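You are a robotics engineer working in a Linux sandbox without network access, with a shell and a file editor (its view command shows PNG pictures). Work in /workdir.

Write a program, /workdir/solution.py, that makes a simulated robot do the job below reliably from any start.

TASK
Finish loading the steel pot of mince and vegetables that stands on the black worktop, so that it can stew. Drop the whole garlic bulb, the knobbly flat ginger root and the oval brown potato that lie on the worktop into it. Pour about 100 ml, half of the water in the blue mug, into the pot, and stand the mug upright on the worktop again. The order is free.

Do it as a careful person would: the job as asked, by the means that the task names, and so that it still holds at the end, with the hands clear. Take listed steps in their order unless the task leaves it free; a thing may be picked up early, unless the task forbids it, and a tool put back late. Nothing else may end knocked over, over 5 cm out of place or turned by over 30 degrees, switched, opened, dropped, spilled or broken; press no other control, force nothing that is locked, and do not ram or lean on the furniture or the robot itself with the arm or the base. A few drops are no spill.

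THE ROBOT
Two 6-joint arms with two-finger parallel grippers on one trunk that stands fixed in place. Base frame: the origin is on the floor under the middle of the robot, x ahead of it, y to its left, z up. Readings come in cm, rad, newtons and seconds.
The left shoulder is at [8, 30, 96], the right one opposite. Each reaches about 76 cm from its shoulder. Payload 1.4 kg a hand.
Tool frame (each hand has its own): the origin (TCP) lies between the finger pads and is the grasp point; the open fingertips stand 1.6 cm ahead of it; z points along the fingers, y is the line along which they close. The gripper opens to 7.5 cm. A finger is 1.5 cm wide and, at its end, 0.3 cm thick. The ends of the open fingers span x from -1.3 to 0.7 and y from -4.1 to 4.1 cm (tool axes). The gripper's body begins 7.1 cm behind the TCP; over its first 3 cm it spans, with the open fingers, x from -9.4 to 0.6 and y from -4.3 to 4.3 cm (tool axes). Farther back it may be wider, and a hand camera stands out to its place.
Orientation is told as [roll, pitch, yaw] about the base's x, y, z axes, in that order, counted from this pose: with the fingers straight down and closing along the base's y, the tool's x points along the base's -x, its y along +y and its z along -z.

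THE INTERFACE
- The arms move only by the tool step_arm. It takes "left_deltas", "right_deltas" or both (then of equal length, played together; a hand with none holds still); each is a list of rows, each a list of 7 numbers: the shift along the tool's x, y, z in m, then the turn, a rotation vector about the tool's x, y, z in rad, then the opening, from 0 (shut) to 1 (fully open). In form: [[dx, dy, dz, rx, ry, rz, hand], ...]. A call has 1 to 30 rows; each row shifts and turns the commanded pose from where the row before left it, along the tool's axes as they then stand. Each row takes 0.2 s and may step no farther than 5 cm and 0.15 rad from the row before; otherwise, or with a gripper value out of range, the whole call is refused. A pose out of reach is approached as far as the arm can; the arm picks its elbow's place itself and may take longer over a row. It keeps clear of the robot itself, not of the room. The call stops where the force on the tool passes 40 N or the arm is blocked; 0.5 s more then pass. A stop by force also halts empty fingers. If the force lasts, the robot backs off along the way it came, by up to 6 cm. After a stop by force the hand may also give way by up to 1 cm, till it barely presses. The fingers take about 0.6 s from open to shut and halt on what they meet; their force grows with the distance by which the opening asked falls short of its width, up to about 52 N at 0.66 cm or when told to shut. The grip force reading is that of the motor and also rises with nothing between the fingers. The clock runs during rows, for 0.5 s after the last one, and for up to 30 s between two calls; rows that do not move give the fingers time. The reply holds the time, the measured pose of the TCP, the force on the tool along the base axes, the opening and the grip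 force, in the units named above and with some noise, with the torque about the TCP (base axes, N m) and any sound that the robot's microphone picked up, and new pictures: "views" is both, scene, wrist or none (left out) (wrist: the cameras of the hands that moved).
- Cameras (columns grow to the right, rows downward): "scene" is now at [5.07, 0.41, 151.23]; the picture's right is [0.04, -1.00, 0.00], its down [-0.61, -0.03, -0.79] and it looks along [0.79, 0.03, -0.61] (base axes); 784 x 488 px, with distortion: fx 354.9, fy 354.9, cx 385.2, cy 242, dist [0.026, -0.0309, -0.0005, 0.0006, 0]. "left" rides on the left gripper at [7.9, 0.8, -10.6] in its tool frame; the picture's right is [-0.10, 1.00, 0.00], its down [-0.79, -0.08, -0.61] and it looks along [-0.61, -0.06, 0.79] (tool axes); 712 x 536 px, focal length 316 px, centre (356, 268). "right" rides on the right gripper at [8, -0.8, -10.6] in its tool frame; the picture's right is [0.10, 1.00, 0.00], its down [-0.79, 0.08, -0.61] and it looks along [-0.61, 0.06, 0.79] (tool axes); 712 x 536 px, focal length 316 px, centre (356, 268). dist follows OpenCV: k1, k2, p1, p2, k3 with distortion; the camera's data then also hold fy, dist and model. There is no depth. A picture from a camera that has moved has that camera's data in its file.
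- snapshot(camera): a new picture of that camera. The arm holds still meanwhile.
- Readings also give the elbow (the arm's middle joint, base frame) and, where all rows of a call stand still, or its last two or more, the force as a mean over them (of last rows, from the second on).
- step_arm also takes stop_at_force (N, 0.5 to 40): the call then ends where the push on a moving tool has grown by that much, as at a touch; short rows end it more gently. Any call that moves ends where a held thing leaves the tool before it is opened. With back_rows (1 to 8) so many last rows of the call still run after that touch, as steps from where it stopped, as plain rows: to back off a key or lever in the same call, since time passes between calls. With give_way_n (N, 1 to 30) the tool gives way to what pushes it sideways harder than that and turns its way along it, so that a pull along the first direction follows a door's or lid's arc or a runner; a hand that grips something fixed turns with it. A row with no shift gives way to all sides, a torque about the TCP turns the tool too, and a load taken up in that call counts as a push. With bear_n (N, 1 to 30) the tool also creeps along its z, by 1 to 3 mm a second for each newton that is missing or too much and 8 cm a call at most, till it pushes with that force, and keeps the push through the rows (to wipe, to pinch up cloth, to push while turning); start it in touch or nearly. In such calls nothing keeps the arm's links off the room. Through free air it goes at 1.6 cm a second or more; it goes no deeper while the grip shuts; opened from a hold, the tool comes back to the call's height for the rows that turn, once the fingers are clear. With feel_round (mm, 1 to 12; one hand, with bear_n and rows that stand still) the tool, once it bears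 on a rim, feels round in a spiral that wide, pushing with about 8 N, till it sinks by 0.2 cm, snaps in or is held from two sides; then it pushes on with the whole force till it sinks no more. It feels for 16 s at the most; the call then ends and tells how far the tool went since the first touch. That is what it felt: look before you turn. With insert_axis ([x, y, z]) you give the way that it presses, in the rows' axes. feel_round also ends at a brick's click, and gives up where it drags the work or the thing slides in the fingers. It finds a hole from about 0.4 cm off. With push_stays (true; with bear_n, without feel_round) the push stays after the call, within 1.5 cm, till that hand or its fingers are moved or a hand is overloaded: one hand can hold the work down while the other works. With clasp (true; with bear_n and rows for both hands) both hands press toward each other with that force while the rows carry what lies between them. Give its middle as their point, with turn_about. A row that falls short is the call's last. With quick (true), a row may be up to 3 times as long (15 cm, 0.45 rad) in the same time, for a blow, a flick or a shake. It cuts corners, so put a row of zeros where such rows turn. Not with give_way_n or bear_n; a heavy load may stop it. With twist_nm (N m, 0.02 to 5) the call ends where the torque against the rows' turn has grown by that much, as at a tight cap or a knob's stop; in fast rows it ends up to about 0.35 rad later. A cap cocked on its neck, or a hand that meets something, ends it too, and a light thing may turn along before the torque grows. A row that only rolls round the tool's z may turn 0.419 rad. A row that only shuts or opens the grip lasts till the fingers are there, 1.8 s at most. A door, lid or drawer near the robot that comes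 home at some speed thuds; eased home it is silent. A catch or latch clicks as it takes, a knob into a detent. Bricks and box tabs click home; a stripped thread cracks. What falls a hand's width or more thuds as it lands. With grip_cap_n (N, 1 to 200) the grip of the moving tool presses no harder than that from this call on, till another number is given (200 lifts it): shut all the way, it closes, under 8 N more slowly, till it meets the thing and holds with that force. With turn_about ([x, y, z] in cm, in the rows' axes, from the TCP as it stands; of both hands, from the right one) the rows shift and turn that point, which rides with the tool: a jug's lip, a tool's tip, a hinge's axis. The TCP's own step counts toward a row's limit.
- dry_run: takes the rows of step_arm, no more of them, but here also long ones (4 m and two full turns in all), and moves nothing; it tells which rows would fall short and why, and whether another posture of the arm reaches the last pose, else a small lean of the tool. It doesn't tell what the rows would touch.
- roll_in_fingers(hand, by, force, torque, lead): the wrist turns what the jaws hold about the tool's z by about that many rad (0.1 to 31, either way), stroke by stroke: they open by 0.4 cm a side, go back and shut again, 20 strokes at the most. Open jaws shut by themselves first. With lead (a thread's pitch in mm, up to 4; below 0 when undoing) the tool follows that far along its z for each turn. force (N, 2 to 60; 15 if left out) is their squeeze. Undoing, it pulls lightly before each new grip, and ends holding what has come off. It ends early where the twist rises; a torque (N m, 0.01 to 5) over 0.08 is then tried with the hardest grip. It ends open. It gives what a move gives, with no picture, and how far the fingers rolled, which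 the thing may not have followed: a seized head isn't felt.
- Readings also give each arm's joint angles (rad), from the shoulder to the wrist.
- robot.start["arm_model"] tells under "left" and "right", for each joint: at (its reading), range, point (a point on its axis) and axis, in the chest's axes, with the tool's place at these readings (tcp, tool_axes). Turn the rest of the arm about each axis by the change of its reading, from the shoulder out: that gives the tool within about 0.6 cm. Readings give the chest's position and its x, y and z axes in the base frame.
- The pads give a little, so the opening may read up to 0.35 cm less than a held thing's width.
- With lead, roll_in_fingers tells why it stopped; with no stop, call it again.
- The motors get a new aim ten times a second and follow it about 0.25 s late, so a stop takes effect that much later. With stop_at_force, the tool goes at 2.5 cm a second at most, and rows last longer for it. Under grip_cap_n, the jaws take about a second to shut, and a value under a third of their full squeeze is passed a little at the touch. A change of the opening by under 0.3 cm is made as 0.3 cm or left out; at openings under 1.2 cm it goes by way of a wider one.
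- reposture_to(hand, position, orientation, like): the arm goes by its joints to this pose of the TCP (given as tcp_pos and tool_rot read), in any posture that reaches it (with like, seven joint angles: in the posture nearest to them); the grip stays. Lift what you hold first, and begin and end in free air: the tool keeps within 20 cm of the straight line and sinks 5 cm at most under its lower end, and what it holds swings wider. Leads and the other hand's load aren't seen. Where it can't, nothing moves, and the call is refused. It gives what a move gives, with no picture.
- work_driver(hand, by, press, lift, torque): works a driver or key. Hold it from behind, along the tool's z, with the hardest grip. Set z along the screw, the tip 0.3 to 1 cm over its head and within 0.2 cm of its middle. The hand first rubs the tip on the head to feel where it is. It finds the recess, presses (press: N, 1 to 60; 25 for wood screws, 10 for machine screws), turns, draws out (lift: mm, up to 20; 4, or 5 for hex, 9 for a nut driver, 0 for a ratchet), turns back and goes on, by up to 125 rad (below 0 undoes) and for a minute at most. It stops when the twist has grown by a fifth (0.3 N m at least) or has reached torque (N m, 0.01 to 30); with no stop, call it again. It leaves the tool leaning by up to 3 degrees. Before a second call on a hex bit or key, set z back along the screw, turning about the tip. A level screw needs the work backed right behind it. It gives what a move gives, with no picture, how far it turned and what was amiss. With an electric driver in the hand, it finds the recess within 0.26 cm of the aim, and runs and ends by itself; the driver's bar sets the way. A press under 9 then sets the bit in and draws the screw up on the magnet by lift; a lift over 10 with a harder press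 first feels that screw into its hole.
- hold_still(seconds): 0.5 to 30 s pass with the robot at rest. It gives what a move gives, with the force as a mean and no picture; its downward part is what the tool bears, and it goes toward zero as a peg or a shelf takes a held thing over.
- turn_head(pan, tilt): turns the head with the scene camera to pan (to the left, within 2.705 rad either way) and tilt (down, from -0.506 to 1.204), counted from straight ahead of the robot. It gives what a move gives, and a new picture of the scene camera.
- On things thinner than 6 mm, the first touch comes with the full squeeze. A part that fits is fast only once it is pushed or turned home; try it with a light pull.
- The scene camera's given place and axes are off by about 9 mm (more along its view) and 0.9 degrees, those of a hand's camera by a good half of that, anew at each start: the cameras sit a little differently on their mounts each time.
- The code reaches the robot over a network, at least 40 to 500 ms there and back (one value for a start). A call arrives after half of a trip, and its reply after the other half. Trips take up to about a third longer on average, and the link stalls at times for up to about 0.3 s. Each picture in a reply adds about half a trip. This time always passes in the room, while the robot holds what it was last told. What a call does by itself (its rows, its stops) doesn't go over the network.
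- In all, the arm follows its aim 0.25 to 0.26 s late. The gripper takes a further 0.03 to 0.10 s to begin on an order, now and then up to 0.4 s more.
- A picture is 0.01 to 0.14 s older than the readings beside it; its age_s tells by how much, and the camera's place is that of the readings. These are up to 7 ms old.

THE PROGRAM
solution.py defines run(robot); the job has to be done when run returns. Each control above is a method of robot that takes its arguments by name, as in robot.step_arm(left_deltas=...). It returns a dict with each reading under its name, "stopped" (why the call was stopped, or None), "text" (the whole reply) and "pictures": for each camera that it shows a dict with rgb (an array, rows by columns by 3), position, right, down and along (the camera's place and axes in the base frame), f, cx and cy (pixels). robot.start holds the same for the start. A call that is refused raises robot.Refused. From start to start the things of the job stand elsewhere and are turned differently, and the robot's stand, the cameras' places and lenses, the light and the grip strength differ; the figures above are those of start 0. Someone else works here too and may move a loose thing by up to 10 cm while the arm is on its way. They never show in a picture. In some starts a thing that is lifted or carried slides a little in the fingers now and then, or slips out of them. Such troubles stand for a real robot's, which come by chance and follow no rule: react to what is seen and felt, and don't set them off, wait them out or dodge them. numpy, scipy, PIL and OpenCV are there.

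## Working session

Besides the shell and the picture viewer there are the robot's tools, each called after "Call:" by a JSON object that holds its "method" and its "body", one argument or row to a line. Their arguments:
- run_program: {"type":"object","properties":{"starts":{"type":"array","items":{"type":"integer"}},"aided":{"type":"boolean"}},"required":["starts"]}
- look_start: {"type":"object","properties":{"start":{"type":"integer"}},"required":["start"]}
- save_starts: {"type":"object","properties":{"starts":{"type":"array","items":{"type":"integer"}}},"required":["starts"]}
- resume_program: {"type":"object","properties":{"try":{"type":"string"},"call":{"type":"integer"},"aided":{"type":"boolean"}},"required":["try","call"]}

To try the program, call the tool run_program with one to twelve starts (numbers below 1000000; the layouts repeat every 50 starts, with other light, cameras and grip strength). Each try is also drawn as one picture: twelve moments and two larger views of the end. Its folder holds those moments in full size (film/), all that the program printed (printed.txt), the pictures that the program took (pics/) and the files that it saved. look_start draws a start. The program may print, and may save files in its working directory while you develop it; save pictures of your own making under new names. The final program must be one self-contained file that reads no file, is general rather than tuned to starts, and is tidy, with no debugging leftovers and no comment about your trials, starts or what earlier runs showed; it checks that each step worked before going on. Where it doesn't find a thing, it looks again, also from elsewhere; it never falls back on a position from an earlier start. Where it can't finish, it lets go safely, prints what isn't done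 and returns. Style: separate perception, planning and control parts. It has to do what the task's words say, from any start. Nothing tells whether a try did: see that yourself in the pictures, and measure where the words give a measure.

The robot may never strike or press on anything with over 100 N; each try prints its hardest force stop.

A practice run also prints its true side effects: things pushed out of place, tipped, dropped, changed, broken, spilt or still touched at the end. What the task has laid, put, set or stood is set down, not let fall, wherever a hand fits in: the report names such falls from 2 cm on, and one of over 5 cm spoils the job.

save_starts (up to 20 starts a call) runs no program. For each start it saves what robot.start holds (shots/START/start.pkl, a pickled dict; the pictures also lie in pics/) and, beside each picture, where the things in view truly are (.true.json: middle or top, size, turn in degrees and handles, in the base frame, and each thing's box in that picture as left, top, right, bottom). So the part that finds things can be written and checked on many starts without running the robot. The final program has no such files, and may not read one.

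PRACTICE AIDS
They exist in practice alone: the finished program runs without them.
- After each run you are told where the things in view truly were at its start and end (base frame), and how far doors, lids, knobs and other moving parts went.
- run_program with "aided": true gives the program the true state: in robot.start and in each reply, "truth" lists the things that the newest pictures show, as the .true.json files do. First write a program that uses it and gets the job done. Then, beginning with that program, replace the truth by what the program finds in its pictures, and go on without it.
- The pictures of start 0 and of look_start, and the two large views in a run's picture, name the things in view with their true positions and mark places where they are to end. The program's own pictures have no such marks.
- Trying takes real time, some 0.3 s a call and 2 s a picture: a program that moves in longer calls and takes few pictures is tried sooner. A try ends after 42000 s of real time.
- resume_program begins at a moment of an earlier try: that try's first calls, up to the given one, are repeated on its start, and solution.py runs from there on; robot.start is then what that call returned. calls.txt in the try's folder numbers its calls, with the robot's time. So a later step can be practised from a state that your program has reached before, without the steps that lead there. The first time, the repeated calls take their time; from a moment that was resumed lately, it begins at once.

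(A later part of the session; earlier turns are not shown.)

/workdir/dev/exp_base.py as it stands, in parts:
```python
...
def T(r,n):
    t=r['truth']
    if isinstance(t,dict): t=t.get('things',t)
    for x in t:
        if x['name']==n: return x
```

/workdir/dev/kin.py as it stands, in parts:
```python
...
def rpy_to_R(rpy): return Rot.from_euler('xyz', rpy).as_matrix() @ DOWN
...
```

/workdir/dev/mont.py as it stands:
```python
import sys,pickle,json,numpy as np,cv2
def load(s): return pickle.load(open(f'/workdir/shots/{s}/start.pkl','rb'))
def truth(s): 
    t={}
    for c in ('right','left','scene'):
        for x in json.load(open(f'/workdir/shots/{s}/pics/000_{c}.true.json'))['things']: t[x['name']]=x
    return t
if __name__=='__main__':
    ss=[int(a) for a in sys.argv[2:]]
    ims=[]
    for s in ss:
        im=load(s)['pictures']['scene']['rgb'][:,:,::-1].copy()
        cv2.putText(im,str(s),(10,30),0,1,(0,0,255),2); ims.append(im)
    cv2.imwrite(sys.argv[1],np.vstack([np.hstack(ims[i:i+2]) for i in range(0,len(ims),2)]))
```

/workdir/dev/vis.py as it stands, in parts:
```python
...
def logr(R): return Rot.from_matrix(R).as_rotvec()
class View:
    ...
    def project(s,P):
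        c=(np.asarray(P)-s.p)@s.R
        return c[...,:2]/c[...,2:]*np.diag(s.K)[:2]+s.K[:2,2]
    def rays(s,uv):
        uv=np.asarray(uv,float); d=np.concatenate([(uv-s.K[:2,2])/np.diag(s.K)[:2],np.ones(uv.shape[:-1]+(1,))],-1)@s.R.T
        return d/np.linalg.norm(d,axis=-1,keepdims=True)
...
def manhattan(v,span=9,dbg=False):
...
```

Call:
{"method": "run_program", "body": {
  "starts": [2,4,12],
  "aided": true
}}

```text
start 2: the program ran to its end; ended at 61 s after 32 calls; force stops 0; side effects: none; picture: runs/004_start2/film.png
truly, at the start (base frame, cm): garlic bulb middle [41.4, 22.0, 94.6], turned -90.0 degrees; steel pot middle [54.4, 10.0, 97.3], turned -90.0 degrees; ginger root middle [43.4, -5.0, 93.4], turned 0.0 degrees; potato middle [41.9, -15.0, 94.6], turned 0.0 degrees; mug middle [49.6, -25.2, 96.7], turned -171.0 degrees; black worktop top [74.0, -51.0, 92.0], turned -90.0 degrees; front right burner knob middle [47.3, 38.0, 82.8], turned to 0.0 degrees (shut 0.0, open 170.0); back right burner knob middle [47.3, 45.5, 82.8], turned to 0.0 degrees (shut 0.0, open 170.0); wooden spoon middle [52.5, -38.0, 92.6], turned 0.0 degrees; medium burner cap middle [64.2, 48.1, 91.9], turned -90.0 degrees; oven temperature knob middle [47.3, 66.8, 82.8], turned to 0.0 degrees (shut 0.0, open 270.0); garlic paste jar middle [54.0, -55.0, 97.1], turned -90.0 degrees; jar lid middle [54.0, -55.0, 102.0], turned -90.0 degrees; pan support middle [76.5, 47.8, 91.8], turned -90.0 degrees; left pan cupboard door middle [42.9, -39.1, 51.6], turned to 0.0 degrees (shut 0.0, open 108.0); sunflower oil bottle middle [68.9, -23.0, 105.6], turned -120.0 degrees
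truly, at the end (base frame, cm): garlic bulb middle [41.4, 22.0, 94.6], turned -90.0 degrees; steel pot middle [54.4, 10.0, 97.3], turned -90.0 degrees; ginger root middle [43.4, -5.0, 93.4], turned 0.0 degrees; potato middle [41.9, -15.0, 94.6], turned 0.0 degrees; mug middle [49.6, -25.2, 96.7], turned -171.0 degrees; black worktop top [74.0, -51.0, 92.0], turned -90.0 degrees; lid middle [68.9, -23.0, 118.7], turned -120.0 degrees; back right burner knob middle [47.3, 45.5, 82.8], turned to 0.0 degrees (shut 0.0, open 170.0); front right burner knob middle [47.3, 38.0, 82.8], turned to 0.0 degrees (shut 0.0, open 170.0); sunflower oil bottle middle [68.9, -23.0, 105.6], turned -120.0 degrees; top drawer middle [62.7, 3.0, 78.9], slid to 0.0 (shut 0.0, open 47.5); teaspoon middle [70.9, -15.0, 92.7], turned -10.0 degrees; medium burner cap middle [64.2, 48.1, 91.9], turned -90.0 degrees; oven temperature knob middle [47.3, 66.8, 82.8], turned to 0.0 degrees (shut 0.0, open 270.0)
truly, parts that move: front right burner knob turns from 0 (shut) to 170 (open) degrees: 0 at the start, 0 to 0 on the way, 0 at the end; back right burner knob turns from 0 (shut) to 170 (open) degrees: 0 at the start, 0 to 0 on the way, 0 at the end; oven temperature knob turns from 0 (shut) to 270 (open) degrees: 0 at the start, 0 to 0 on the way, 0 at the end; left pan cupboard door turns from 0 (shut) to 108 (open) degrees: 0 at the start, 0 to 0 on the way, 0 at the end; oven door turns from 0 (shut) to 88 (open) degrees: -0 at the start, -0 to -0 on the way, -0 at the end; top drawer slides from 0 (shut) to 475 (open) mm: 0 at the start, 0 to 0 on the way, 0 at the end; second drawer slides from 0 (shut) to 475 (open) mm: 0 at the start, 0 to 0 on the way, 0 at the end
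r [0.08 0.05 0.01] rot err deg [ 0.17  0.31 -0.21] F [3.2, 0.2, 1.6] w 7.51 0.2 q [0.244, -0.093, 0.0, 1.543, 1.075, 1.583, 0.014]
park left t 36.1 cmd [ 27.  42. 111.] err [ 0.12 -0.07  0.01] rot err deg [ 0.03 -0.05  0.11] F [-1.0, 0.8, -1.3] w 7.51 0.0 q [-0.518, -0.367, 0.0, 1.649, 1.258, 1.56, -0.014]
ginger root_109 right t 40.0 cmd [ 40.4  -5.  109. ] err [-0.07 -0.37 -0.06] rot err deg [-0.59  0.01 -0.07] F [-2.8, -2.9, -3.1] w 7.51 0.0 q [0.564, 0.22, 0.0, 1.229, 1.079, 1.562, 0.564]
ginger root_103 right t 41.7 cmd [ 42.4  -5.  103.5] err [-0.21  0.14  0.19] rot err deg [ 0.2  -0.46 -0.04] F [-9.2, -4.8, -5.6] w 7.51 0.1 q [0.55, 0.534, 0.0, 0.923, 1.326, 1.559, 0.553]
ginger root_100 right t 43.3 cmd [ 43.4  -5.  100. ] err [-0.19  0.16  0.44] rot err deg [ 0.33 -0.34 -0.18] F [-6.0, -2.2, -2.5] w 7.51 0.0 q [0.539, 0.672, 0.0, 0.819, 1.393, 1.559, 0.545]
up right t 45.4 cmd [ 40.4  -5.  109. ] err [ 0.2  -0.06 -0.3 ] rot err deg [-0.28  0.43 -0.64] F [5.5, 3.6, 4.6] w 7.51 0.1 q [0.632, 0.274, 0.0, 1.152, 1.107, 1.602, 0.045]
potato_109 right t 47.4 cmd [ 38.9 -15.  109. ] err [ 0.04  0.07 -0.14] rot err deg [-0.74  0.16  0.3 ] F [1.9, 2.0, 2.6] w 7.51 0.1 q [0.384, -0.002, 0.0, 1.47, 1.061, 1.569, 0.375]
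potato_103 right t 49.2 cmd [ 40.9 -15.  103.5] err [-0.02  0.03  0.13] rot err deg [ 0.05 -0.46 -0.05] F [-4.8, -1.2, -2.9] w 7.51 0.1 q [0.361, 0.265, 0.0, 1.304, 1.216, 1.56, 0.365]
potato_100 right t 50.8 cmd [ 41.9 -15.  100. ] err [-0.03  0.07  0.16] rot err deg [ 0.05 -0.21  0.03] F [-4.6, -1.7, -2.6] w 7.51 0.1 q [0.354, 0.387, 0.0, 1.265, 1.236, 1.56, 0.354]
up right t 52.6 cmd [ 38.9 -15.  109. ] err [ 0.09 -0.1  -0.08] rot err deg [-0.13  0.69 -0.46] F [4.6, 1.6, 3.3] w 7.51 0.0 q [0.429, 0.016, 0.0, 1.44, 1.077, 1.592, 0.037]
mug right t 54.7 cmd [ 45.62 -25.64 111.  ] err [-0.24  0.01  0.02] rot err deg [-0.23  0.09 -0.05] F [-4.3, 1.0, -3.1] w 7.51 0.2 q [0.113, 0.091, 0.0, 1.312, 1.04, 1.578, 0.002]
mug right t 56.3 cmd [ 49.6 -25.2 109. ] err [-0.11  0.06  0.24] rot err deg [ 0.05 -0.46  0.02] F [-4.6, 0.2, -3.6] w 7.51 0.1 q [0.112, 0.312, 0.0, 1.084, 1.117, 1.573, 0.002]
mug right t 57.7 cmd [ 51.59 -24.98 110.  ] err [-0.32  0.03  0.09] rot err deg [-0.08  0.28 -0.02] F [-4.3, 0.0, -3.3] w 7.51 0.0 q [0.112, 0.354, 0.0, 1.012, 1.098, 1.573, 0.0]
pot right t 60.8 cmd [ 43.61   1.08 114.  ] err [-0.29 -0.28  0.09] rot err deg [ 0.09  0.52 -0.22] F [-2.8, -2.7, -1.7] w 7.51 0.1 q [0.688, 0.246, 0.0, 1.152, 0.801, 1.567, 0.007]

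start 4: the program ran to its end; ended at 60 s after 31 calls; force stops 0; side effects: none; picture: runs/004_start4/film.png
truly, at the start (base frame, cm): garlic bulb middle [43.0, 22.0, 94.6], turned -90.0 degrees; steel pot middle [56.0, 10.0, 97.3], turned -90.0 degrees; ginger root middle [45.0, -5.0, 93.4], turned 0.0 degrees; potato middle [42.0, -21.2, 94.6], turned 18.0 degrees; mug middle [55.3, -25.2, 96.7], turned 166.0 degrees; black worktop top [74.0, -51.0, 92.0], turned -90.0 degrees; front right burner knob middle [47.3, 38.0, 82.8], turned to 0.0 degrees (shut 0.0, open 170.0); wooden spoon middle [54.1, -38.0, 92.6], turned 0.0 degrees; garlic paste jar middle [54.0, -55.0, 97.1], turned -90.0 degrees; jar lid middle [54.0, -55.0, 102.0], turned -90.0 degrees; medium burner cap middle [64.2, 48.1, 91.9], turned -90.0 degrees; left pan cupboard door middle [42.9, -39.1, 51.6], turned to 0.0 degrees (shut 0.0, open 108.0); top drawer middle [62.7, 3.0, 78.9], slid to 0.0 (shut 0.0, open 47.5); onion bowl middle [73.5, -35.5, 95.7], turned -90.0 degrees
truly, at the end (base frame, cm): garlic bulb middle [43.0, 22.0, 94.6], turned -90.0 degrees; steel pot middle [56.0, 10.0, 97.3], turned -90.0 degrees; ginger root middle [45.0, -5.0, 93.4], turned 0.0 degrees; potato middle [42.0, -21.2, 94.6], turned 18.0 degrees; mug middle [55.3, -25.2, 96.7], turned 166.0 degrees; back right burner knob middle [47.3, 45.5, 82.8], turned to 0.0 degrees (shut 0.0, open 170.0); front right burner knob middle [47.3, 38.0, 82.8], turned to 0.0 degrees (shut 0.0, open 170.0); lid middle [70.5, -23.0, 118.7], turned -120.0 degrees; sunflower oil bottle middle [70.5, -23.0, 105.6], turned -120.0 degrees; top drawer middle [62.7, 3.0, 78.9], slid to 0.0 (shut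 0.0, open 47.5); teaspoon middle [72.5, -15.0, 92.7], turned -10.0 degrees; medium burner cap middle [64.2, 48.1, 91.9], turned -90.0 degrees; oven temperature knob middle [47.3, 66.8, 82.8], turned to 0.0 degrees (shut 0.0, open 270.0); wooden spoon middle [54.1, -38.0, 92.6], turned 0.0 degrees
truly, parts that move: front right burner knob turns from 0 (shut) to 170 (open) degrees: 0 at the start, 0 to 0 on the way, 0 at the end; left pan cupboard door turns from 0 (shut) to 108 (open) degrees: 0 at the start, 0 to 0 on the way, 0 at the end; top drawer slides from 0 (shut) to 475 (open) mm: 0 at the start, 0 to 0 on the way, 0 at the end; back right burner knob turns from 0 (shut) to 170 (open) degrees: 0 at the start, 0 to 0 on the way, 0 at the end; oven temperature knob turns from 0 (shut) to 270 (open) degrees: 0 at the start, 0 to 0 on the way, 0 at the end; second drawer slides from 0 (shut) to 475 (open) mm: 0 at the start, 0 to 0 on the way, 0 at the end
100.] err [-0.28 -0.06  0.6 ] rot err deg [ 0.07 -0.72 -0.23] F [-4.6, -0.8, -0.1] w 7.48 0.1 q [0.218, 0.339, 0.0, 1.312, 1.229, 1.574, 0.0]
up left t 34.0 cmd [ 40.  22. 109.] err [ 0.15  0.07 -0.1 ] rot err deg [ 0.2   0.48 -0.05] F [4.8, -0.6, 4.1] w 7.48 0.0 q [0.23, -0.03, 0.0, 1.487, 1.073, 1.581, 0.014]
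park left t 36.2 cmd [ 27.  42. 111.] err [ 0.18  0.14 -0.18] rot err deg [-0.11  0.4   0.18] F [-0.4, -2.6, -3.6] w 7.48 0.1 q [-0.525, -0.36, 0.0, 1.653, 1.255, 1.559, -0.019]
ginger root_109 right t 40.1 cmd [ 42.  -5. 109.] err [-0.14 -0.51 -0.05] rot err deg [-0.27 -0.31 -0.18] F [-2.7, -1.4, -2.0] w 7.5 0.1 q [0.543, 0.267, 0.0, 1.171, 1.084, 1.562, 0.546]
ginger root_103 right t 41.9 cmd [ 44.   -5.  103.5] err [-0.04  0.08  0.25] rot err deg [ 0.34 -0.42  0.1 ] F [-10.7, -6.7, -5.8] w 7.5 0.0 q [0.529, 0.627, 0.0, 0.77, 1.388, 1.555, 0.531]
ginger root_100 right t 43.5 cmd [ 45.  -5. 100.] err [-0.19  0.1   0.58] rot err deg [ 0.66 -0.71  0.  ] F [-7.4, -3.7, -2.1] w 7.5 0.0 q [0.52, 0.761, 0.0, 0.66, 1.456, 1.555, 0.525]
up right t 45.5 cmd [ 42.  -5. 109.] err [ 0.14 -0.08 -0.18] rot err deg [-0.34  0.53 -0.63] F [5.0, 4.1, 3.2] w 7.5 0.0 q [0.611, 0.335, 0.0, 1.063, 1.136, 1.6, 0.044]
potato_109 right t 47.9 cmd [ 39.  -21.2 109. ] err [ 0.03 -0.03 -0.19] rot err deg [-0.04  0.41 -0.4 ] F [1.7, 1.9, 2.4] w 7.5 0.1 q [0.276, -0.065, 0.0, 1.525, 1.068, 1.593, -0.038]
potato_103 right t 49.6 cmd [ 41.  -21.2 103.5] err [-0.09 -0.01  0.14] rot err deg [ 0.02 -0.54  0.06] F [-4.5, -1.1, -3.4] w 7.5 0.0 q [0.258, 0.195, 0.0, 1.384, 1.203, 1.58, -0.059]
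potato_100 right t 51.2 cmd [ 42.  -21.2 100. ] err [-0.07  0.11  0.2 ] rot err deg [ 0.1  -0.31 -0.15] F [-4.5, -0.1, -1.9] w 7.5 0.0 q [0.251, 0.316, 0.0, 1.356, 1.215, 1.574, -0.061]
up right t 52.8 cmd [ 39.  -21.2 109. ] err [-0.06  0.02 -0.31] rot err deg [-0.1   0.39  0.24] F [-0.8, -0.4, -0.7] w 7.5 0.1 q [0.267, -0.068, 0.0, 1.534, 1.065, 1.585, 0.019]
mug right t 54.9 cmd [ 51.32 -25.59 111.  ] err [0.   0.09 0.37] rot err deg [ 0.07 -0.68  0.05] F [-5.1, -0.1, -3.4] w 7.5 0.1 q [0.099, 0.339, 0.0, 0.998, 1.094, 1.571, 0.0]
mug right t 56.4 cmd [ 55.3 -25.2 109. ] err [-0.07  0.1   0.47] rot err deg [ 0.09 -0.97  0.05] F [-10.6, -0.6, -6.7] w 7.5 0.0 q [0.099, 0.654, 0.0, 0.545, 1.306, 1.571, 0.0]
skip mug 110
pot right t 59.5 cmd [ 45.07   1.25 114.  ] err [-0.15 -0.09 -0.45] rot err deg [-0.12  0.64 -0.03] F [0.4, 0.3, -0.4] w 7.5 0.2 q [0.674, 0.305, 0.0, 1.094, 0.803, 1.567, 0.003]

start 12: the program ran to its end; ended at 62 s after 32 calls; force stops 0; side effects: none; picture: runs/004_start12/film.png
truly, at the start (base frame, cm): garlic bulb middle [43.0, 13.6, 94.6], turned -90.0 degrees; steel pot middle [56.0, 1.6, 97.3], turned -90.0 degrees; ginger root middle [45.0, -13.4, 93.4], turned 0.0 degrees; potato middle [43.9, -32.4, 94.6], turned -86.0 degrees; mug middle [54.9, -30.4, 96.7], turned -82.0 degrees; black worktop top [74.0, -56.0, 92.0], turned -90.0 degrees; front right burner knob middle [47.3, 33.0, 82.8], turned to 0.0 degrees (shut 0.0, open 170.0); wooden spoon middle [54.1, -46.4, 92.6], turned 0.0 degrees; medium burner cap middle [64.2, 43.1, 91.9], turned -90.0 degrees; garlic paste jar middle [54.0, -60.0, 97.1], turned -90.0 degrees; jar lid middle [54.0, -60.0, 102.0], turned -90.0 degrees; left pan cupboard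 door middle [42.9, -44.1, 51.6], turned to 0.0 degrees (shut 0.0, open 108.0); sunflower oil bottle middle [70.5, -31.4, 105.6], turned -120.0 degrees; top drawer middle [62.7, -2.0, 78.9], slid to 0.0 (shut 0.0, open 47.5); teaspoon middle [72.5, -23.4, 92.7], turned -10.0 degrees
truly, at the end (base frame, cm): garlic bulb middle [43.0, 13.6, 94.6], turned -90.0 degrees; steel pot middle [56.0, 1.6, 97.3], turned -90.0 degrees; ginger root middle [45.0, -13.4, 93.4], turned 0.0 degrees; potato middle [43.9, -32.4, 94.6], turned -86.0 degrees; mug middle [54.9, -30.4, 96.7], turned -82.0 degrees; back right burner knob middle [47.3, 40.5, 82.8], turned to 0.0 degrees (shut 0.0, open 170.0); lid middle [70.5, -31.4, 118.7], turned -120.0 degrees; sunflower oil bottle middle [70.5, -31.4, 105.6], turned -120.0 degrees; front right burner knob middle [47.3, 33.0, 82.8], turned to 0.0 degrees (shut 0.0, open 170.0); top drawer middle [62.7, -2.0, 78.9], slid to 0.0 (shut 0.0, open 47.5); teaspoon middle [72.5, -23.4, 92.7], turned -10.0 degrees; oven temperature knob middle [47.3, 61.8, 82.8], turned to 0.0 degrees (shut 0.0, open 270.0); medium burner cap middle [64.2, 43.1, 91.9], turned -90.0 degrees
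truly, parts that move: front right burner knob turns from 0 (shut) to 170 (open) degrees: 0 at the start, 0 to 0 on the way, 0 at the end; left pan cupboard door turns from 0 (shut) to 108 (open) degrees: 0 at the start, 0 to 0 on the way, 0 at the end; top drawer slides from 0 (shut) to 475 (open) mm: 0 at the start, 0 to 0 on the way, 0 at the end; back right burner knob turns from 0 (shut) to 170 (open) degrees: 0 at the start, 0 to 0 on the way, 0 at the end; oven temperature knob turns from 0 (shut) to 270 (open) degrees: 0 at the start, 0 to 0 on the way, 0 at the end; second drawer slides from 0 (shut) to 475 (open) mm: 0 at the start, 0 to 0 on the way, 0 at the end
09. ] err [ 0.12  0.06 -0.11] rot err deg [-0.17  0.2  -0.27] F [4.8, -0.3, 3.5] w 7.5 0.1 q [0.449, 0.07, 0.0, 1.389, 1.066, 1.583, 0.024]
park left t 35.9 cmd [ 27.  42. 111.] err [ 0.12 -0.09 -0.35] rot err deg [0.06 0.1  0.69] F [-0.8, -2.6, -4.7] w 7.5 0.0 q [-0.511, -0.374, 0.0, 1.672, 1.244, 1.573, 0.0]
ginger root_109 right t 39.1 cmd [ 42.  -13.4 109. ] err [-0.18 -0.41  0.14] rot err deg [ 0.07 -0.   -0.22] F [-3.9, -1.9, -3.0] w 7.5 0.1 q [0.377, 0.113, 0.0, 1.34, 1.068, 1.559, 0.386]
ginger root_103 right t 40.7 cmd [ 44.  -13.4 103.5] err [-0.19  0.13  0.21] rot err deg [ 0.32 -0.41  0.05] F [-3.4, -2.0, -2.8] w 7.5 0.1 q [0.372, 0.412, 0.0, 1.1, 1.271, 1.557, 0.374]
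ginger root_100 right t 42.2 cmd [ 45.  -13.4 100. ] err [-0.24  0.15  0.68] rot err deg [ 0.46 -0.43  0.08] F [-5.5, -1.2, -0.7] w 7.5 0.0 q [0.365, 0.538, 0.0, 1.023, 1.321, 1.557, 0.367]
up right t 43.9 cmd [ 42.  -13.4 109. ] err [ 0.18 -0.11 -0.24] rot err deg [-0.22  0.78 -0.47] F [2.1, 1.5, 1.4] w 7.5 0.0 q [0.433, 0.157, 0.0, 1.29, 1.089, 1.592, 0.033]
potato_109 right t 48.1 cmd [ 40.9 -32.4 109. ] err [0.36 0.04 0.03] rot err deg [-0.15 -0.25  0.34] F [3.5, -0.5, 2.3] w 7.5 0.0 q [-0.234, -0.154, 0.0, 1.691, 0.988, 1.47, 1.292]
potato_103 right t 49.8 cmd [ 42.9 -32.4 103.5] err [-0.13 -0.08  0.08] rot err deg [ 0.22 -0.38  0.07] F [-4.1, -0.4, -2.6] w 7.5 0.0 q [-0.206, 0.093, 0.0, 1.559, 1.136, 1.517, 1.304]
potato_100 right t 51.2 cmd [ 43.9 -32.4 100. ] err [-0.24 -0.02  0.12] rot err deg [ 0.01 -0.29  0.13] F [-7.1, 1.7, -2.7] w 7.5 0.1 q [-0.192, 0.206, 0.0, 1.539, 1.143, 1.536, 1.309]
up right t 54.6 cmd [ 40.9 -32.4 109. ] err [ 0.05 -0.28 -0.18] rot err deg [ 0.33  0.72 -0.36] F [3.9, -1.3, 3.8] w 7.5 0.2 q [-0.08, -0.028, 0.0, 1.487, 1.073, 1.562, -0.005]
mug right t 56.4 cmd [ 50.9  -30.37 111.  ] err [-0.14  0.02  0.23] rot err deg [ 0.22 -0.29 -0.03] F [-5.6, 0.2, -4.5] w 7.5 0.0 q [-0.009, 0.305, 0.0, 1.045, 1.086, 1.567, 0.002]
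mug right t 57.9 cmd [ 54.9 -30.4 109. ] err [-0.03  0.01  0.28] rot err deg [ 0.09 -0.57 -0.04] F [-11.9, 0.8, -7.6] w 7.5 0.1 q [-0.009, 0.606, 0.0, 0.637, 1.269, 1.571, 0.002]
mug right t 59.2 cmd [ 56.9  -30.42 110.  ] err [-0.14  0.04  0.25] rot err deg [ 0.08 -0.63 -0.09] F [-6.5, 0.6, -5.6] w 7.5 0.0 q [-0.007, 0.681, 0.0, 0.492, 1.279, 1.571, 0.002]
pot right t 62.3 cmd [ 44.17  -5.88 114.  ] err [ 0.18 -0.03 -0.34] rot err deg [-0.29  1.04 -0.19] F [2.2, 0.9, 0.3] w 7.5 0.2 q [0.559, 0.119, 0.0, 1.314, 0.775, 1.566, 0.003]
```

```bash
cd /workdir; cat > dev/lv.py <<'E'
import sys,pickle,cv2,numpy as np
# lv.py run out cols scale pattern...
log=pickle.load(open(f'/workdir/runs/{sys.argv[1]}/log.pkl','rb')); out,cols,sc=sys.argv[2],int(sys.argv[3]),float(sys.argv[4]); ims=[]
for i,(tag,side,cp,cR,r) in enumerate(log):
    for c,p in r['pictures'].items():
        name=f'{tag}:{c}'
        if any(all(w in name for w in a.split('+')) for a in sys.argv[5:]):
            im=cv2.resize(p['rgb'][:,:,::-1],None,fx=sc,fy=sc,interpolation=cv2.INTER_AREA); cv2.putText(im,f'{i} '+name,(5,18),0,.55,(0,0,255),2); ims.append(im)
H=max(i.shape[0] for i in ims); W=max(i.shape[1] for i in ims)
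ims=[cv2.copyMakeBorder(i,0,H-i.shape[0],0,W-i.shape[1],0) for i in ims]
while len(ims)%cols: ims.append(np.zeros_like(ims[0]))
cv2.imwrite(out,np.vstack([np.hstack(ims[i:i+cols]) for i in range(0,len(ims),cols)]))
E
python3 dev/lv.py 004_start12 view/s.png 3 0.75 garlic+left ginger+right potato+right; python3 dev/lv.py 004_start2 view/t.png 2 1 wall:right wall_shut:right wall:left wall_half:right
```

```text
(no output)
```

View /workdir/view/s.png

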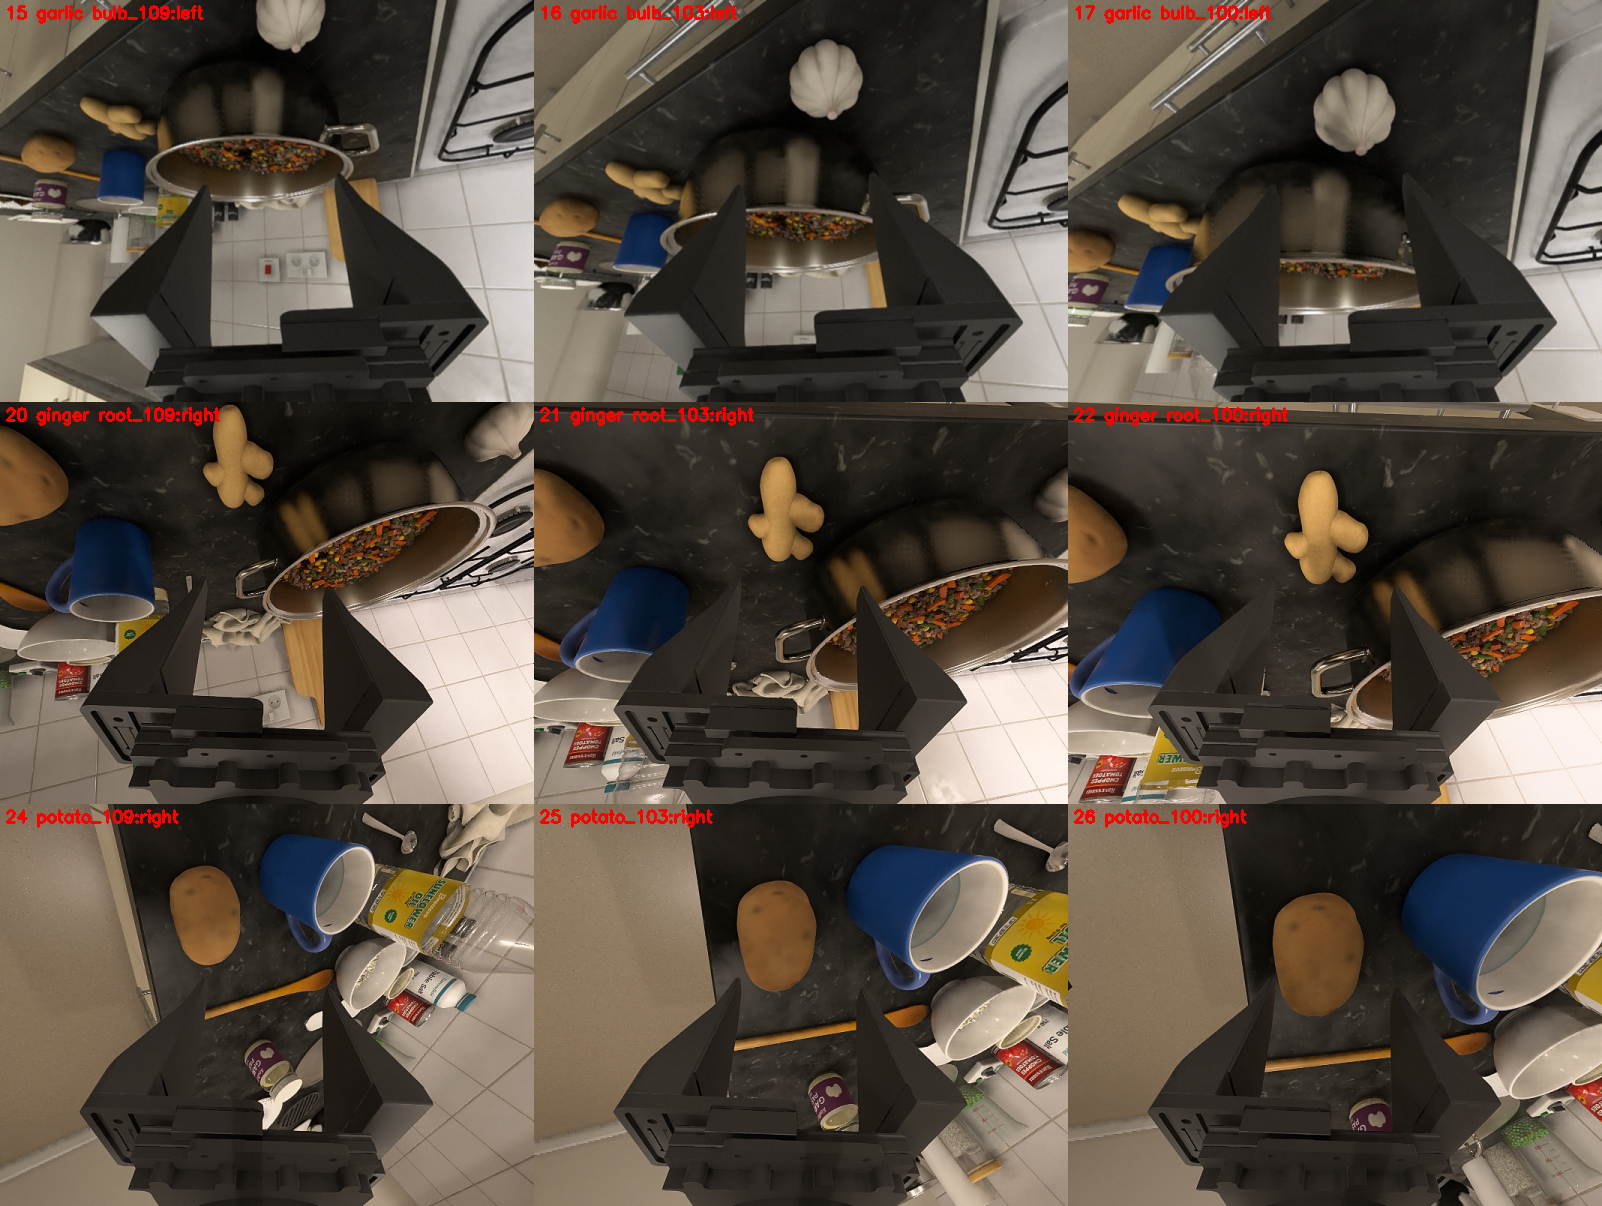

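View /workdir/view/t.png

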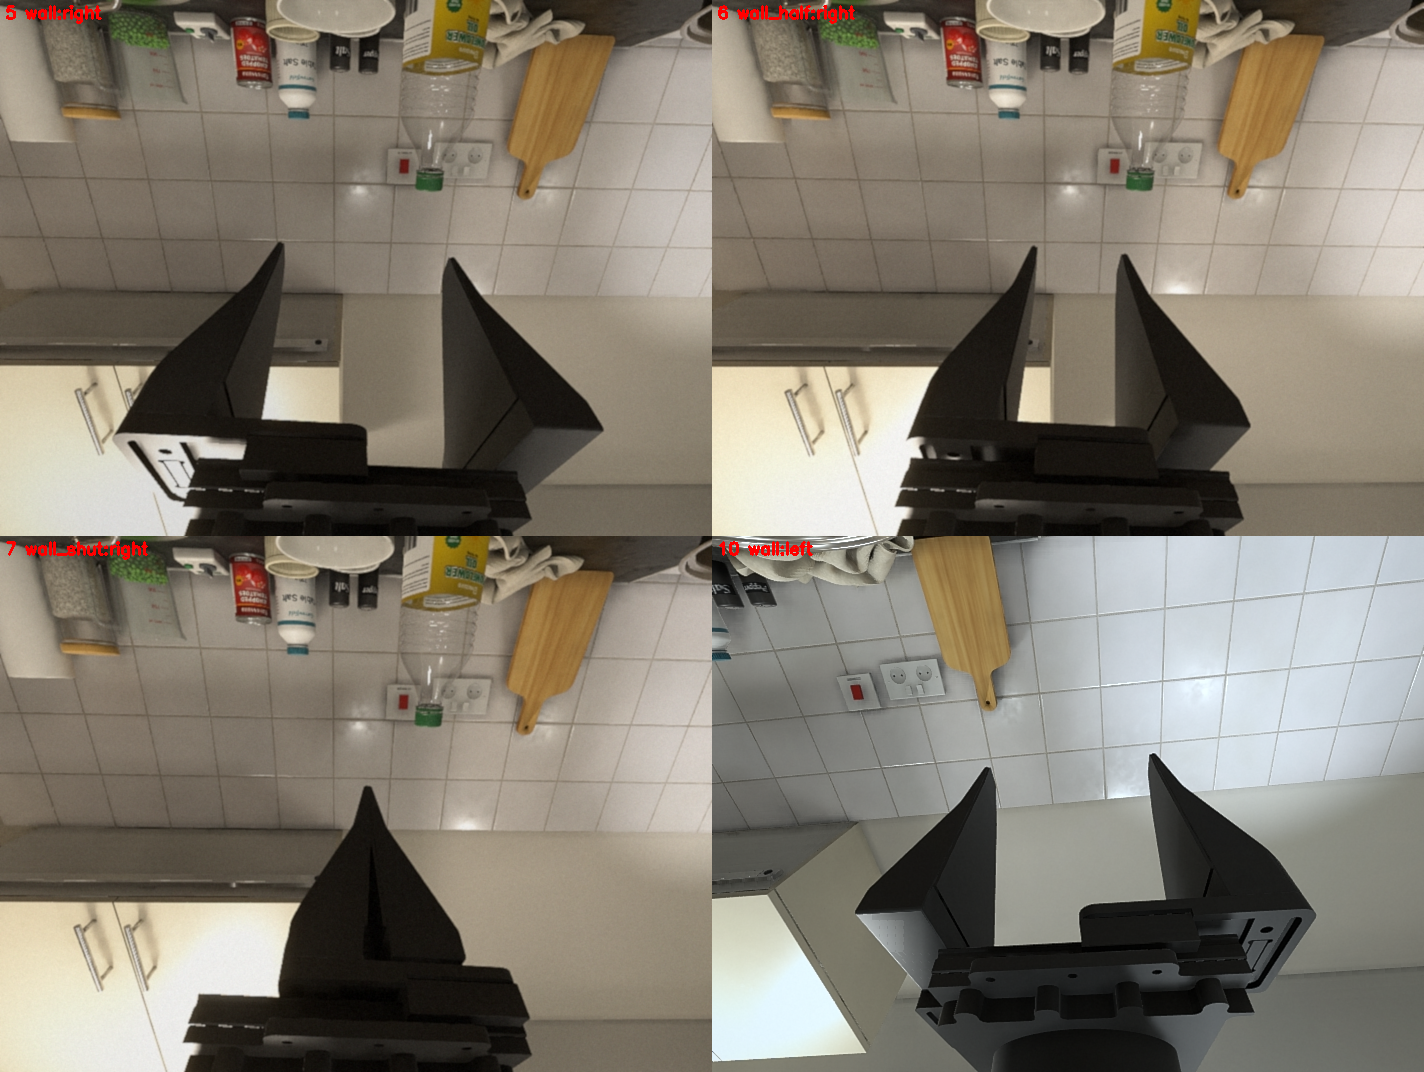

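```bash
cd /workdir; python3 - <<'E'
import sys,time; sys.path.insert(0,'dev')
from vis import *; import pickle
from kin import rpy_to_R
from mont import load
np.set_printoptions(suppress=True,precision=2,linewidth=200)
def toolview(r,side):
    v=View(r['pictures'][side]); p=np.array(r[side+'_tcp_pos']); R=rpy_to_R(r[side+'_tool_rot'])
    v.p=R.T@(v.p-p); v.R=R.T@v.R; return v
def tip(v,y):
    u=v.project([0.3,y,1.6]); x0,y0=int(u[0])-28,int(u[1])-28
    g=cv2.GaussianBlur(v.rgb.astype(np.float32).mean(2),(0,0),.7)[y0:y0+60,x0:x0+56]
    bg=np.median(g[:8]); fg=np.percentile(g[-10:],10)
    m=g<(bg+fg)/2; lab,n=ndimage.label(m); k=np.bincount(lab[-1],minlength=n+1); k[0]=0; m=lab==k.argmax()
    ys,xs=np.nonzero(m); t=ys.min(); 
    return np.array([xs[ys<=t+2].mean()+x0,t-.5+y0]),bg/fg
def tri(v,a,b,sep):
    da,db=v.rays(a),v.rays(b)
    s=np.linalg.lstsq(np.c_[-da,db],[0,sep,0],rcond=None)[0]
    return v.p+(da*s[0]+db*s[1])/2, db*s[1]-da*s[0]
rs=[(s,load(s)) for s in range(20)]
for s in (2,4,12):
    rs+=[(s,r) for tag,side,cp,cR,r in pickle.load(open(f'runs/004_start{s}/log.pkl','rb')) if tag=='wall']
out=[]
for s,r in rs:
    for side in ('right','left'):
        if side not in r['pictures']: continue
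        v=toolview(r,side); (a,ca),(b,cb)=tip(v,-3.85),tip(v,3.85)
        if min(ca,cb)<2: continue
        m,d=tri(v,a,b,7.75); out.append(m)
        if s in(0,1,2,4,12): print(s,side,'cam',v.p,v.R[:,2],'tips mid',m,d)
print(np.mean(out,0),np.std(out,0),len(out))
log=pickle.load(open(f'runs/004_start2/log.pkl','rb'))
v=toolview(log[5][4],'right')
for name,a,b in (('outer corner',(116,433),(603,429)),):
    pass
# points on the +y finger at open (7.5) and half (3.8)
print(log[5][4]['right_width'],log[6][4]['right_width'],log[7][4]['right_width'])
for name,a,b in (('tip',(412,254),(452,257)),('outer base',(538,426),(603,429)),('knuckle',(524,398),(588,399)),('inner base near',(470,428),(538,428)),('inner mid',(455,396),(519,398)),('inner far',(404,430),(443,434))):
    m,d=tri(v,a,b,1.85); print(name,m+d/2,d)
for name,a,b in (('tip-',(280,242),(321,246)),('outer base-',(116,433),(196,439)),('knuckle-',(167,353),(228,371))):
    m,d=tri(v,a,b,1.85); print(name,m-d/2,d)
E
```

```text
0 right cam [  7.97  -0.78 -10.71] [-0.61  0.06  0.79] tips mid [ 1.4 -0.1  1.2] [0.06 7.75 0.03]
1 right cam [  7.95  -0.75 -10.71] [-0.61  0.06  0.79] tips mid [ 1.7  -0.67  0.52] [-0.05  7.75 -0.03]
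2 right cam [  7.94  -0.78 -10.7 ] [-0.61  0.06  0.79] tips mid [0.06 0.5  0.97] [-0.03  7.75 -0.02]
2 left cam [  7.96   0.75 -10.57] [-0.61 -0.06  0.79] tips mid [0.6  0.24 3.08] [-0.63  7.68 -0.34]
4 right cam [  7.99  -0.75 -10.65] [-0.61  0.06  0.79] tips mid [ 0.53 -0.27  1.57] [0.   7.75 0.  ]
12 right cam [  7.99  -0.78 -10.7 ] [-0.61  0.06  0.79] tips mid [ 0.18 -0.01  1.64] [0.03 7.75 0.02]
2 right cam [  7.86  -0.79 -10.62] [-0.61  0.06  0.79] tips mid [-0.05  0.48  1.04] [-0.08  7.75 -0.06]
2 left cam [  8.03   0.77 -10.66] [-0.61 -0.06  0.79] tips mid [0.7  0.07 2.22] [-0.01  7.75 -0.01]
4 right cam [  7.9   -0.77 -10.68] [-0.61  0.06  0.79] tips mid [ 0.45 -0.3   1.49] [-0.02  7.75 -0.01]
4 left cam [  8.04   0.74 -10.62] [-0.61 -0.06  0.79] tips mid [0.76 0.44 1.17] [-0.07  7.75 -0.04]
12 right cam [  7.87  -0.75 -10.65] [-0.61  0.06  0.79] tips mid [ 0.08 -0.02  1.68] [0.04 7.75 0.02]
12 left cam [  8.09   0.75 -10.63] [-0.61 -0.06  0.79] tips mid [0.75 0.21 0.89] [0.04 7.75 0.03]
[ 0.54 -0.09  1.65] [0.55 0.38 1.04] 31
7.51 3.81 0.0
tip [-0.09  4.38  1.05] [0.01 1.85 0.  ]
outer base [-0.21  6.78 -6.5 ] [0.   1.85 0.  ]
knuckle [ 0.3   6.4  -5.94] [0.03 1.85 0.05]
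inner base near [-0.05  4.79 -6.64] [0.03 1.85 0.07]
inner mid [ 0.    4.59 -5.84] [0.02 1.85 0.03]
inner far [-6.84  4.73 -3.71] [-0.04  1.85 -0.08]
tip- [-0.23 -3.44  1.37] [-0.03  1.85 -0.02]
outer base- [-0.26 -5.67 -7.13] [-0.02  1.85 -0.05]
knuckle- [ 0.04 -5.38 -5.05] [-0.19  1.76 -0.34]
```

```bash
cd /workdir; cat > dev/vis2.py <<'E'
from vis import *
import vis
from kin import rpy_to_R
Z=np.array([0,0,1.])
TIP=np.array([.45,3.88,1.55])
def unit(v): return v/np.linalg.norm(v,axis=-1,keepdims=True)
def toolview(r,side):
    v=View(r['pictures'][side]); p=np.array(r[side+'_tcp_pos']); R=rpy_to_R(r[side+'_tool_rot'])
    v.p=R.T@(v.p-p); v.R=R.T@v.R; return v
def tip(v,y):
    u=v.project([TIP[0],y,TIP[2]]); x0,y0=int(u[0])-36,int(u[1])-36
    g=cv2.GaussianBlur(v.rgb.astype(np.float32).mean(2),(0,0),.7)[y0:y0+80,x0:x0+72]
    bg=np.median(g[:8]); fg=np.percentile(g[-10:],10)
    m=g<(bg+fg)/2; lab,n=ndimage.label(m); k=np.bincount(lab[-1],minlength=n+1); k[0]=0; m=lab==k.argmax()
    ys,xs=np.nonzero(m); t=ys.min()
    return np.array([xs[ys<=t+2].mean()+x0,t-.5+y0])
def calib(r,side):
    v=toolview(r,side); da,db=v.rays(tip(v,-TIP[1])),v.rays(tip(v,TIP[1]))
    s=np.linalg.lstsq(np.c_[-da,db],[0,2*TIP[1],0],rcond=None)[0]
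    return TIP*[1,0,1]-(da*s[0]+db*s[1])/2, v.R
def handmask(v,p,R,w):
    m=np.zeros(v.rgb.shape[:2],np.uint8); h=w/2
    parts=[[(x,s*(h+y),z) for x,y,z in ((.8,-.1,1.7),(.8,.45,1.7),(-1.4,-.1,1.7),(.8,2.8,-6.2),(.8,0,-6.2),(-8.5,0,-6),(-8.5,2.8,-6))] for s in (-1,1)]
    parts.append([(x,y,z) for x in (.8,-9.5) for y in (-max(4.6,h+2.6),max(4.6,h+2.6)) for z in (-6,-10)]+[(0,0,-14)])
    for P in parts: cv2.fillConvexPoly(m,cv2.convexHull(v.project(p+np.array(P)@R.T).astype(np.int32)),1)
    return cv2.dilate(m,np.ones((7,7),np.uint8))>0
def blueness(v):
    c=cv2.GaussianBlur(v.rgb.astype(np.float32),(0,0),.6)
    return (c[...,2]-c[...,0])/(c[...,2]+c[...,0]+25)
def handview(r,side,mount,level=True):
    v=View(r['pictures'][side]); p=np.array(r[side+'_tcp_pos']); R=rpy_to_R(r[side+'_tool_rot'])
    v.p=p+R@mount[0]; v.R=R@mount[1]; v.hand=handmask(v,p,R,r[side+'_width']); v.C=np.eye(3)
    if level:
        bad=v.hand|(cv2.dilate((blueness(v)>.3).astype(np.uint8),np.ones((9,9),np.uint8))>0)
        old=vis.segments
        def seg(v_):
            L,l=old(v_); q=(L[:,:1]*np.array([.2,.5,.8])[:,None]+L[:,1:]*np.array([.8,.5,.2])[:,None]).astype(int)
            k=~bad[q[...,1].clip(0,bad.shape[0]-1),q[...,0].clip(0,bad.shape[1]-1)].any(1); return L[k],l[k]
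        vis.segments=seg; v.C,v.sd,v.sc,v.im=manhattan(v,dbg=True); vis.segments=old
        v.im[v.hand]//=2
        v.p=p+v.C@R@mount[0]; v.R=v.C@v.R
    return v
def sample(img,uv): return ndimage.map_coordinates(img,[uv[...,1],uv[...,0]],order=1,mode='constant',cval=np.nan)
def frame(a):
    e=unit(np.cross(a,[0,1,0])); return e,np.cross(a,e)
def circle(c,a,r,t):
    e,f=frame(a); return c+r*(np.cos(t)[:,None]*e+np.sin(t)[:,None]*f)
def find_edges(img,uv,n,rng):
    s=np.arange(-rng-1,rng+1.01,.5); P=sample(img,uv[:,None]+n[:,None]*s[:,None])
    d=np.nan_to_num(P[:,:-2]-P[:,2:]); s=s[1:-1]
    k=(d*(1-.3*(s/rng)**2))[:,1:-1].argmax(1)+1; i=np.arange(len(k))
    a,b,c=d[i,k-1],d[i,k],d[i,k+1]
    return uv+n*(s[k]+.25*np.clip((a-c)/np.minimum(a-2*b+c,-1e-6),-1,1))[:,None],b
RW=3.72
def mug_curves(v,c,a,prof=(3.9,3.9),rw=RW):
    t=np.linspace(0,2*np.pi,72,endpoint=False)
    rim=circle(c,a,rw,t); rin=circle(c,a,rw-.1,t)
    d=v.p-c; d=d-a*(d@a); D=np.linalg.norm(d); d/=D; s=np.cross(a,d)
    h=np.linspace(.8,7,14); r=np.interp(h,[0,7],prof)[:,None]
    out=np.vstack([d*(r/D)+sg*s*np.sqrt(1-(r/D)**2) for sg in (-1,1)]); r=np.vstack([r,r]); ax=np.tile(c-a*h[:,None],(2,1))
    P=np.vstack([rim,ax+out*r]); Q=np.vstack([rin,ax+out*(r-.1)])
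    uv=v.project(P); tan=np.vstack([np.roll(uv[:72],-1,0)-np.roll(uv[:72],1,0),np.tile(uv[85]-uv[72],(14,1)),np.tile(uv[99]-uv[86],(14,1))])
    n=unit(tan[:,::-1]*[1,-1]); n*=np.sign(((uv-v.project(Q))*n).sum(1))[:,None]
    return uv,n
def fit_mug(v,c,a=Z,free_axis=False,rngs=(14,8,4,2.5),shape=False,prof=(3.9,3.9),rw=RW):
    W=np.log(cv2.GaussianBlur(v.rgb[...,0].astype(np.float32),(0,0),.6)+25); B=blueness(v)*2
    if hasattr(v,'hand'): W[v.hand]=np.nan; B[v.hand]=np.nan
    x=np.r_[c,0,0,prof]; e,f=frame(a)
    free=[0,1,2]+([3,4] if free_axis else [])+([5,6] if shape else [])
    def model(x): return mug_curves(v,x[:3],unit(a+x[3]*e+x[4]*f),x[5:7],rw)
    for rng in rngs:
        uv,n=model(x); t1,s1=find_edges(W,uv[:72],n[:72],rng); t2,s2=find_edges(B,uv[72:],n[72:],rng)
        tg=np.vstack([t1,t2]); w=np.clip(np.r_[s1,s2]/.15,0,1)
        def res(y):
            z=x.copy(); z[free]=y; return ((model(z)[0]-tg)*n).sum(1)*w
        s=least_squares(res,x[free],loss='cauchy',f_scale=rng/6,max_nfev=15); x[free]=s.x
    return x[:3],unit(a+x[3]*e+x[4]*f),x[5:7],(np.abs(s.fun)<.7)&(w>.5),tg,s.fun
E
python3 - <<'E'
import sys,time; sys.path.insert(0,'dev')
from vis2 import *; import pickle
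from mont import load,truth
np.set_printoptions(suppress=True,precision=2,linewidth=200)
ims=[]
for s in (2,4,12):
    log=pickle.load(open(f'runs/004_start{s}/log.pkl','rb')); t=truth(s); c=np.array(t['mug']['centre'])+[0,0,4.75]
    mounts={side:calib(r,side) for tag,side,cp,cR,r in log if tag=='wall'}
    for tag,side,cp,cR,r in log:
        if side in r['pictures'] and tag[:5]!='wall_':
            v=handview(r,side,mounts[side]); o=''
            if tag=='mug' or tag=='potato_109':
                cc,a,prof,ok,tg,res=fit_mug(v,c,shape=True,rngs=(20,14,8,4,2.5)); 
                c2,a2,_,ok2,_,_=fit_mug(v,cc,free_axis=True,shape=True)
                o=f'mug err {cc-c} prof {prof} ok {ok[:72].sum()},{ok[72:].sum()} axis {np.degrees(a2[:2])} {c2-c}'
                for q,k in zip(tg,ok): cv2.circle(v.im,tuple(np.round(q).astype(int)),1,(0,255,0) if k else (0,0,255),-1)
                ims.append(v.im)
            print(s,tag,side,np.degrees(logr(v.C)),v.sd,int(v.sc),o)
cv2.imwrite('view/s.png',np.vstack([np.hstack(ims[1:3]),np.hstack([ims[6],ims[7]])]))
E
```

```text
2 wall right [3.91 0.62 0.1 ] [0.04 0.08 0.12] 6816 
2 wall left [ 0.08 -3.09  0.8 ] [0.03 0.07 0.17] 8744 
2 garlic bulb_109 left [-0.49 -3.32  0.76] [0.05 0.09 0.06] 5181 
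2 garlic bulb_103 left [-0.33 -3.39  0.38] [0.09 0.1  0.06] 4422 
2 garlic bulb_100 left [-0.24 -3.33  0.31] [0.09 0.11 0.05] 5088 
2 ginger root_109 right [ 1.55  1.85 -2.36] [0.06 0.09 0.15] 2514 
2 ginger root_103 right [ 1.15  1.83 -3.15] [0.12 0.11 0.06] 2767 
2 ginger root_100 right [ 0.99  1.56 -3.37] [0.18 0.11 0.07] 3067 
2 potato_109 right [ 2.09  1.62 -2.46] [0.06 0.17 0.11] 2564 mug err [0.93 0.68 0.83] prof [3.74 3.69] ok 23,16 axis [-2.06  1.99] [2.39 0.16 0.14]
2 potato_103 right [ 1.96  0.86 -3.11] [0.14 0.15 0.07] 3474 
2 potato_100 right [ 1.45  1.24 -3.45] [0.15 0.14 0.06] 3421 
2 mug right [ 2.97  0.96 -4.1 ] [0.05 0.1  0.18] 3158 mug err [ 1.47 -0.12  0.85] prof [3.88 3.72] ok 60,26 axis [-0.17 -0.03] [ 1.52 -0.11  0.81]
2 mug right [ 2.74  0.97 -1.1 ] [0.06 0.11 0.19] 2436 mug err [-1.81 -0.49  2.68] prof [2.91 2.78] ok 9,25 axis [-9.84 -0.77] [-0.7  -0.24  1.51]
2 mug right [ 2.9   1.05 -0.91] [0.05 0.1  0.22] 3036 mug err [ 0.8  -0.02 -0.29] prof [3.53 3.43] ok 4,13 axis [-19.9   -3.96] [1.06 0.03 0.33]
2 pot right [ 1.69  2.59 -1.36] [0.06 0.08 0.1 ] 3555 
4 wall right [ 2.34  1.81 -0.17] [0.04 0.09 0.14] 5752 
4 wall left [ 2.53 -0.87  0.  ] [0.03 0.07 0.14] 6977 
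4 garlic bulb_109 left [ 1.77 -1.68 -1.68] [0.05 0.1  0.06] 4428 
4 garlic bulb_103 left [ 1.23 -1.48 -2.51] [0.09 0.11 0.05] 4505 
4 garlic bulb_100 left [ 0.85 -1.38 -2.65] [0.11 0.17 0.05] 4178 
4 ginger root_109 right [-0.75  2.16 -1.38] [0.08 0.12 0.15] 1635 
4 ginger root_103 right [-0.98  9.08 -1.8 ] [0.11 0.29 0.07] 1454 
4 ginger root_100 right [ 7.79  0.94 -0.01] [0.24 0.19 0.08] 1777 
4 potato_109 right [ 0.78  2.2  -1.34] [0.09 0.1  0.08] 2563 mug err [ 0.61 -0.21  1.28] prof [3.74 3.71] ok 33,23 axis [-1.8   0.22] [ 0.94 -0.2   1.19]
4 potato_103 right [-0.15  2.15 -1.74] [0.24 0.11 0.08] 3447 
4 potato_100 right [-0.11  2.88 -1.83] [0.2  0.12 0.06] 3655 
4 mug right [ 1.35  2.43 -0.16] [0.07 0.14 0.16] 2112 mug err [-3.67 -0.85  3.98] prof [2.83 2.68] ok 13,18 axis [-11.46  -0.36] [-1.75 -0.7   2.3 ]
4 mug right [ 1.14  3.45 -0.92] [0.06 0.11 0.16] 2282 mug err [-0.52 -0.35  0.83] prof [3.44 3.26] ok 1,11 axis [13.85 -5.33] [-1.58 -0.75  1.59]
4 pot right [-0.57  2.61 -0.91] [0.07 0.09 0.11] 2855 
12 wall right [ 4.14  2.6  -0.06] [0.04 0.08 0.13] 7157 
12 wall left [ 1.24 -5.58 -1.68] [0.03 0.07 0.16] 7672 
12 garlic bulb_109 left [-3.38 -4.24 -1.02] [0.06 0.1  0.05] 3988 
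12 garlic bulb_103 left [-3.7  -4.17 -0.95] [0.09 0.12 0.05] 4006 
12 garlic bulb_100 left [-4.01 -4.42 -0.82] [0.13 0.15 0.05] 3631 
12 ginger root_109 right [ 1.68  3.44 -2.25] [0.06 0.09 0.22] 3109 
12 ginger root_103 right [ 1.41  3.18 -2.95] [0.1  0.14 0.06] 2687 
12 ginger root_100 right [ 1.22  4.07 -3.23] [0.23 0.18 0.06] 2429 
12 potato_109 right [ 3.57  1.52 -2.35] [0.07 0.17 0.07] 2442 mug err [-1.01  1.73  1.04] prof [3.9  3.77] ok 64,22 axis [-0.22 -0.35] [-1.01  1.73  1.04]
12 potato_103 right [ 1.53 -0.21 -2.01] [0.12 0.1  0.15] 1476 
12 potato_100 right [ 2.64  1.38 -3.33] [0.15 0.15 0.11] 1021 
12 mug right [ 3.28  2.81 -1.96] [0.05 0.1  0.21] 2925 mug err [-2.01  0.76  2.45] prof [6.14 3.68] ok 13,5 axis [6.32 2.13] [-3.64  0.88  3.63]
12 mug right [ 3.17  2.98 -2.69] [0.07 0.09 0.19] 2404 mug err [-1.35 -0.24  2.  ] prof [4.89 2.29] ok 7,3 axis [ 8.68 -8.84] [-2.43 -0.03  3.2 ]
12 mug right [ 3.23  3.03 -2.77] [0.06 0.08 0.17] 2899 mug err [ 0.26 -0.1   0.29] prof [4.87 3.37] ok 6,3 axis [  7.54 -14.84] [-0.39  0.01  1.59]
12 pot right [ 1.2   4.09 -1.43] [0.05 0.08 0.12] 4645 /workdir/dev/vis2.py:60: RuntimeWarning: invalid value encountered in sqrt
  out=np.vstack([d*(r/D)+sg*s*np.sqrt(1-(r/D)**2) for sg in (-1,1)]); r=np.vstack([r,r]); ax=np.tile(c-a*h[:,None],(2,1))
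```

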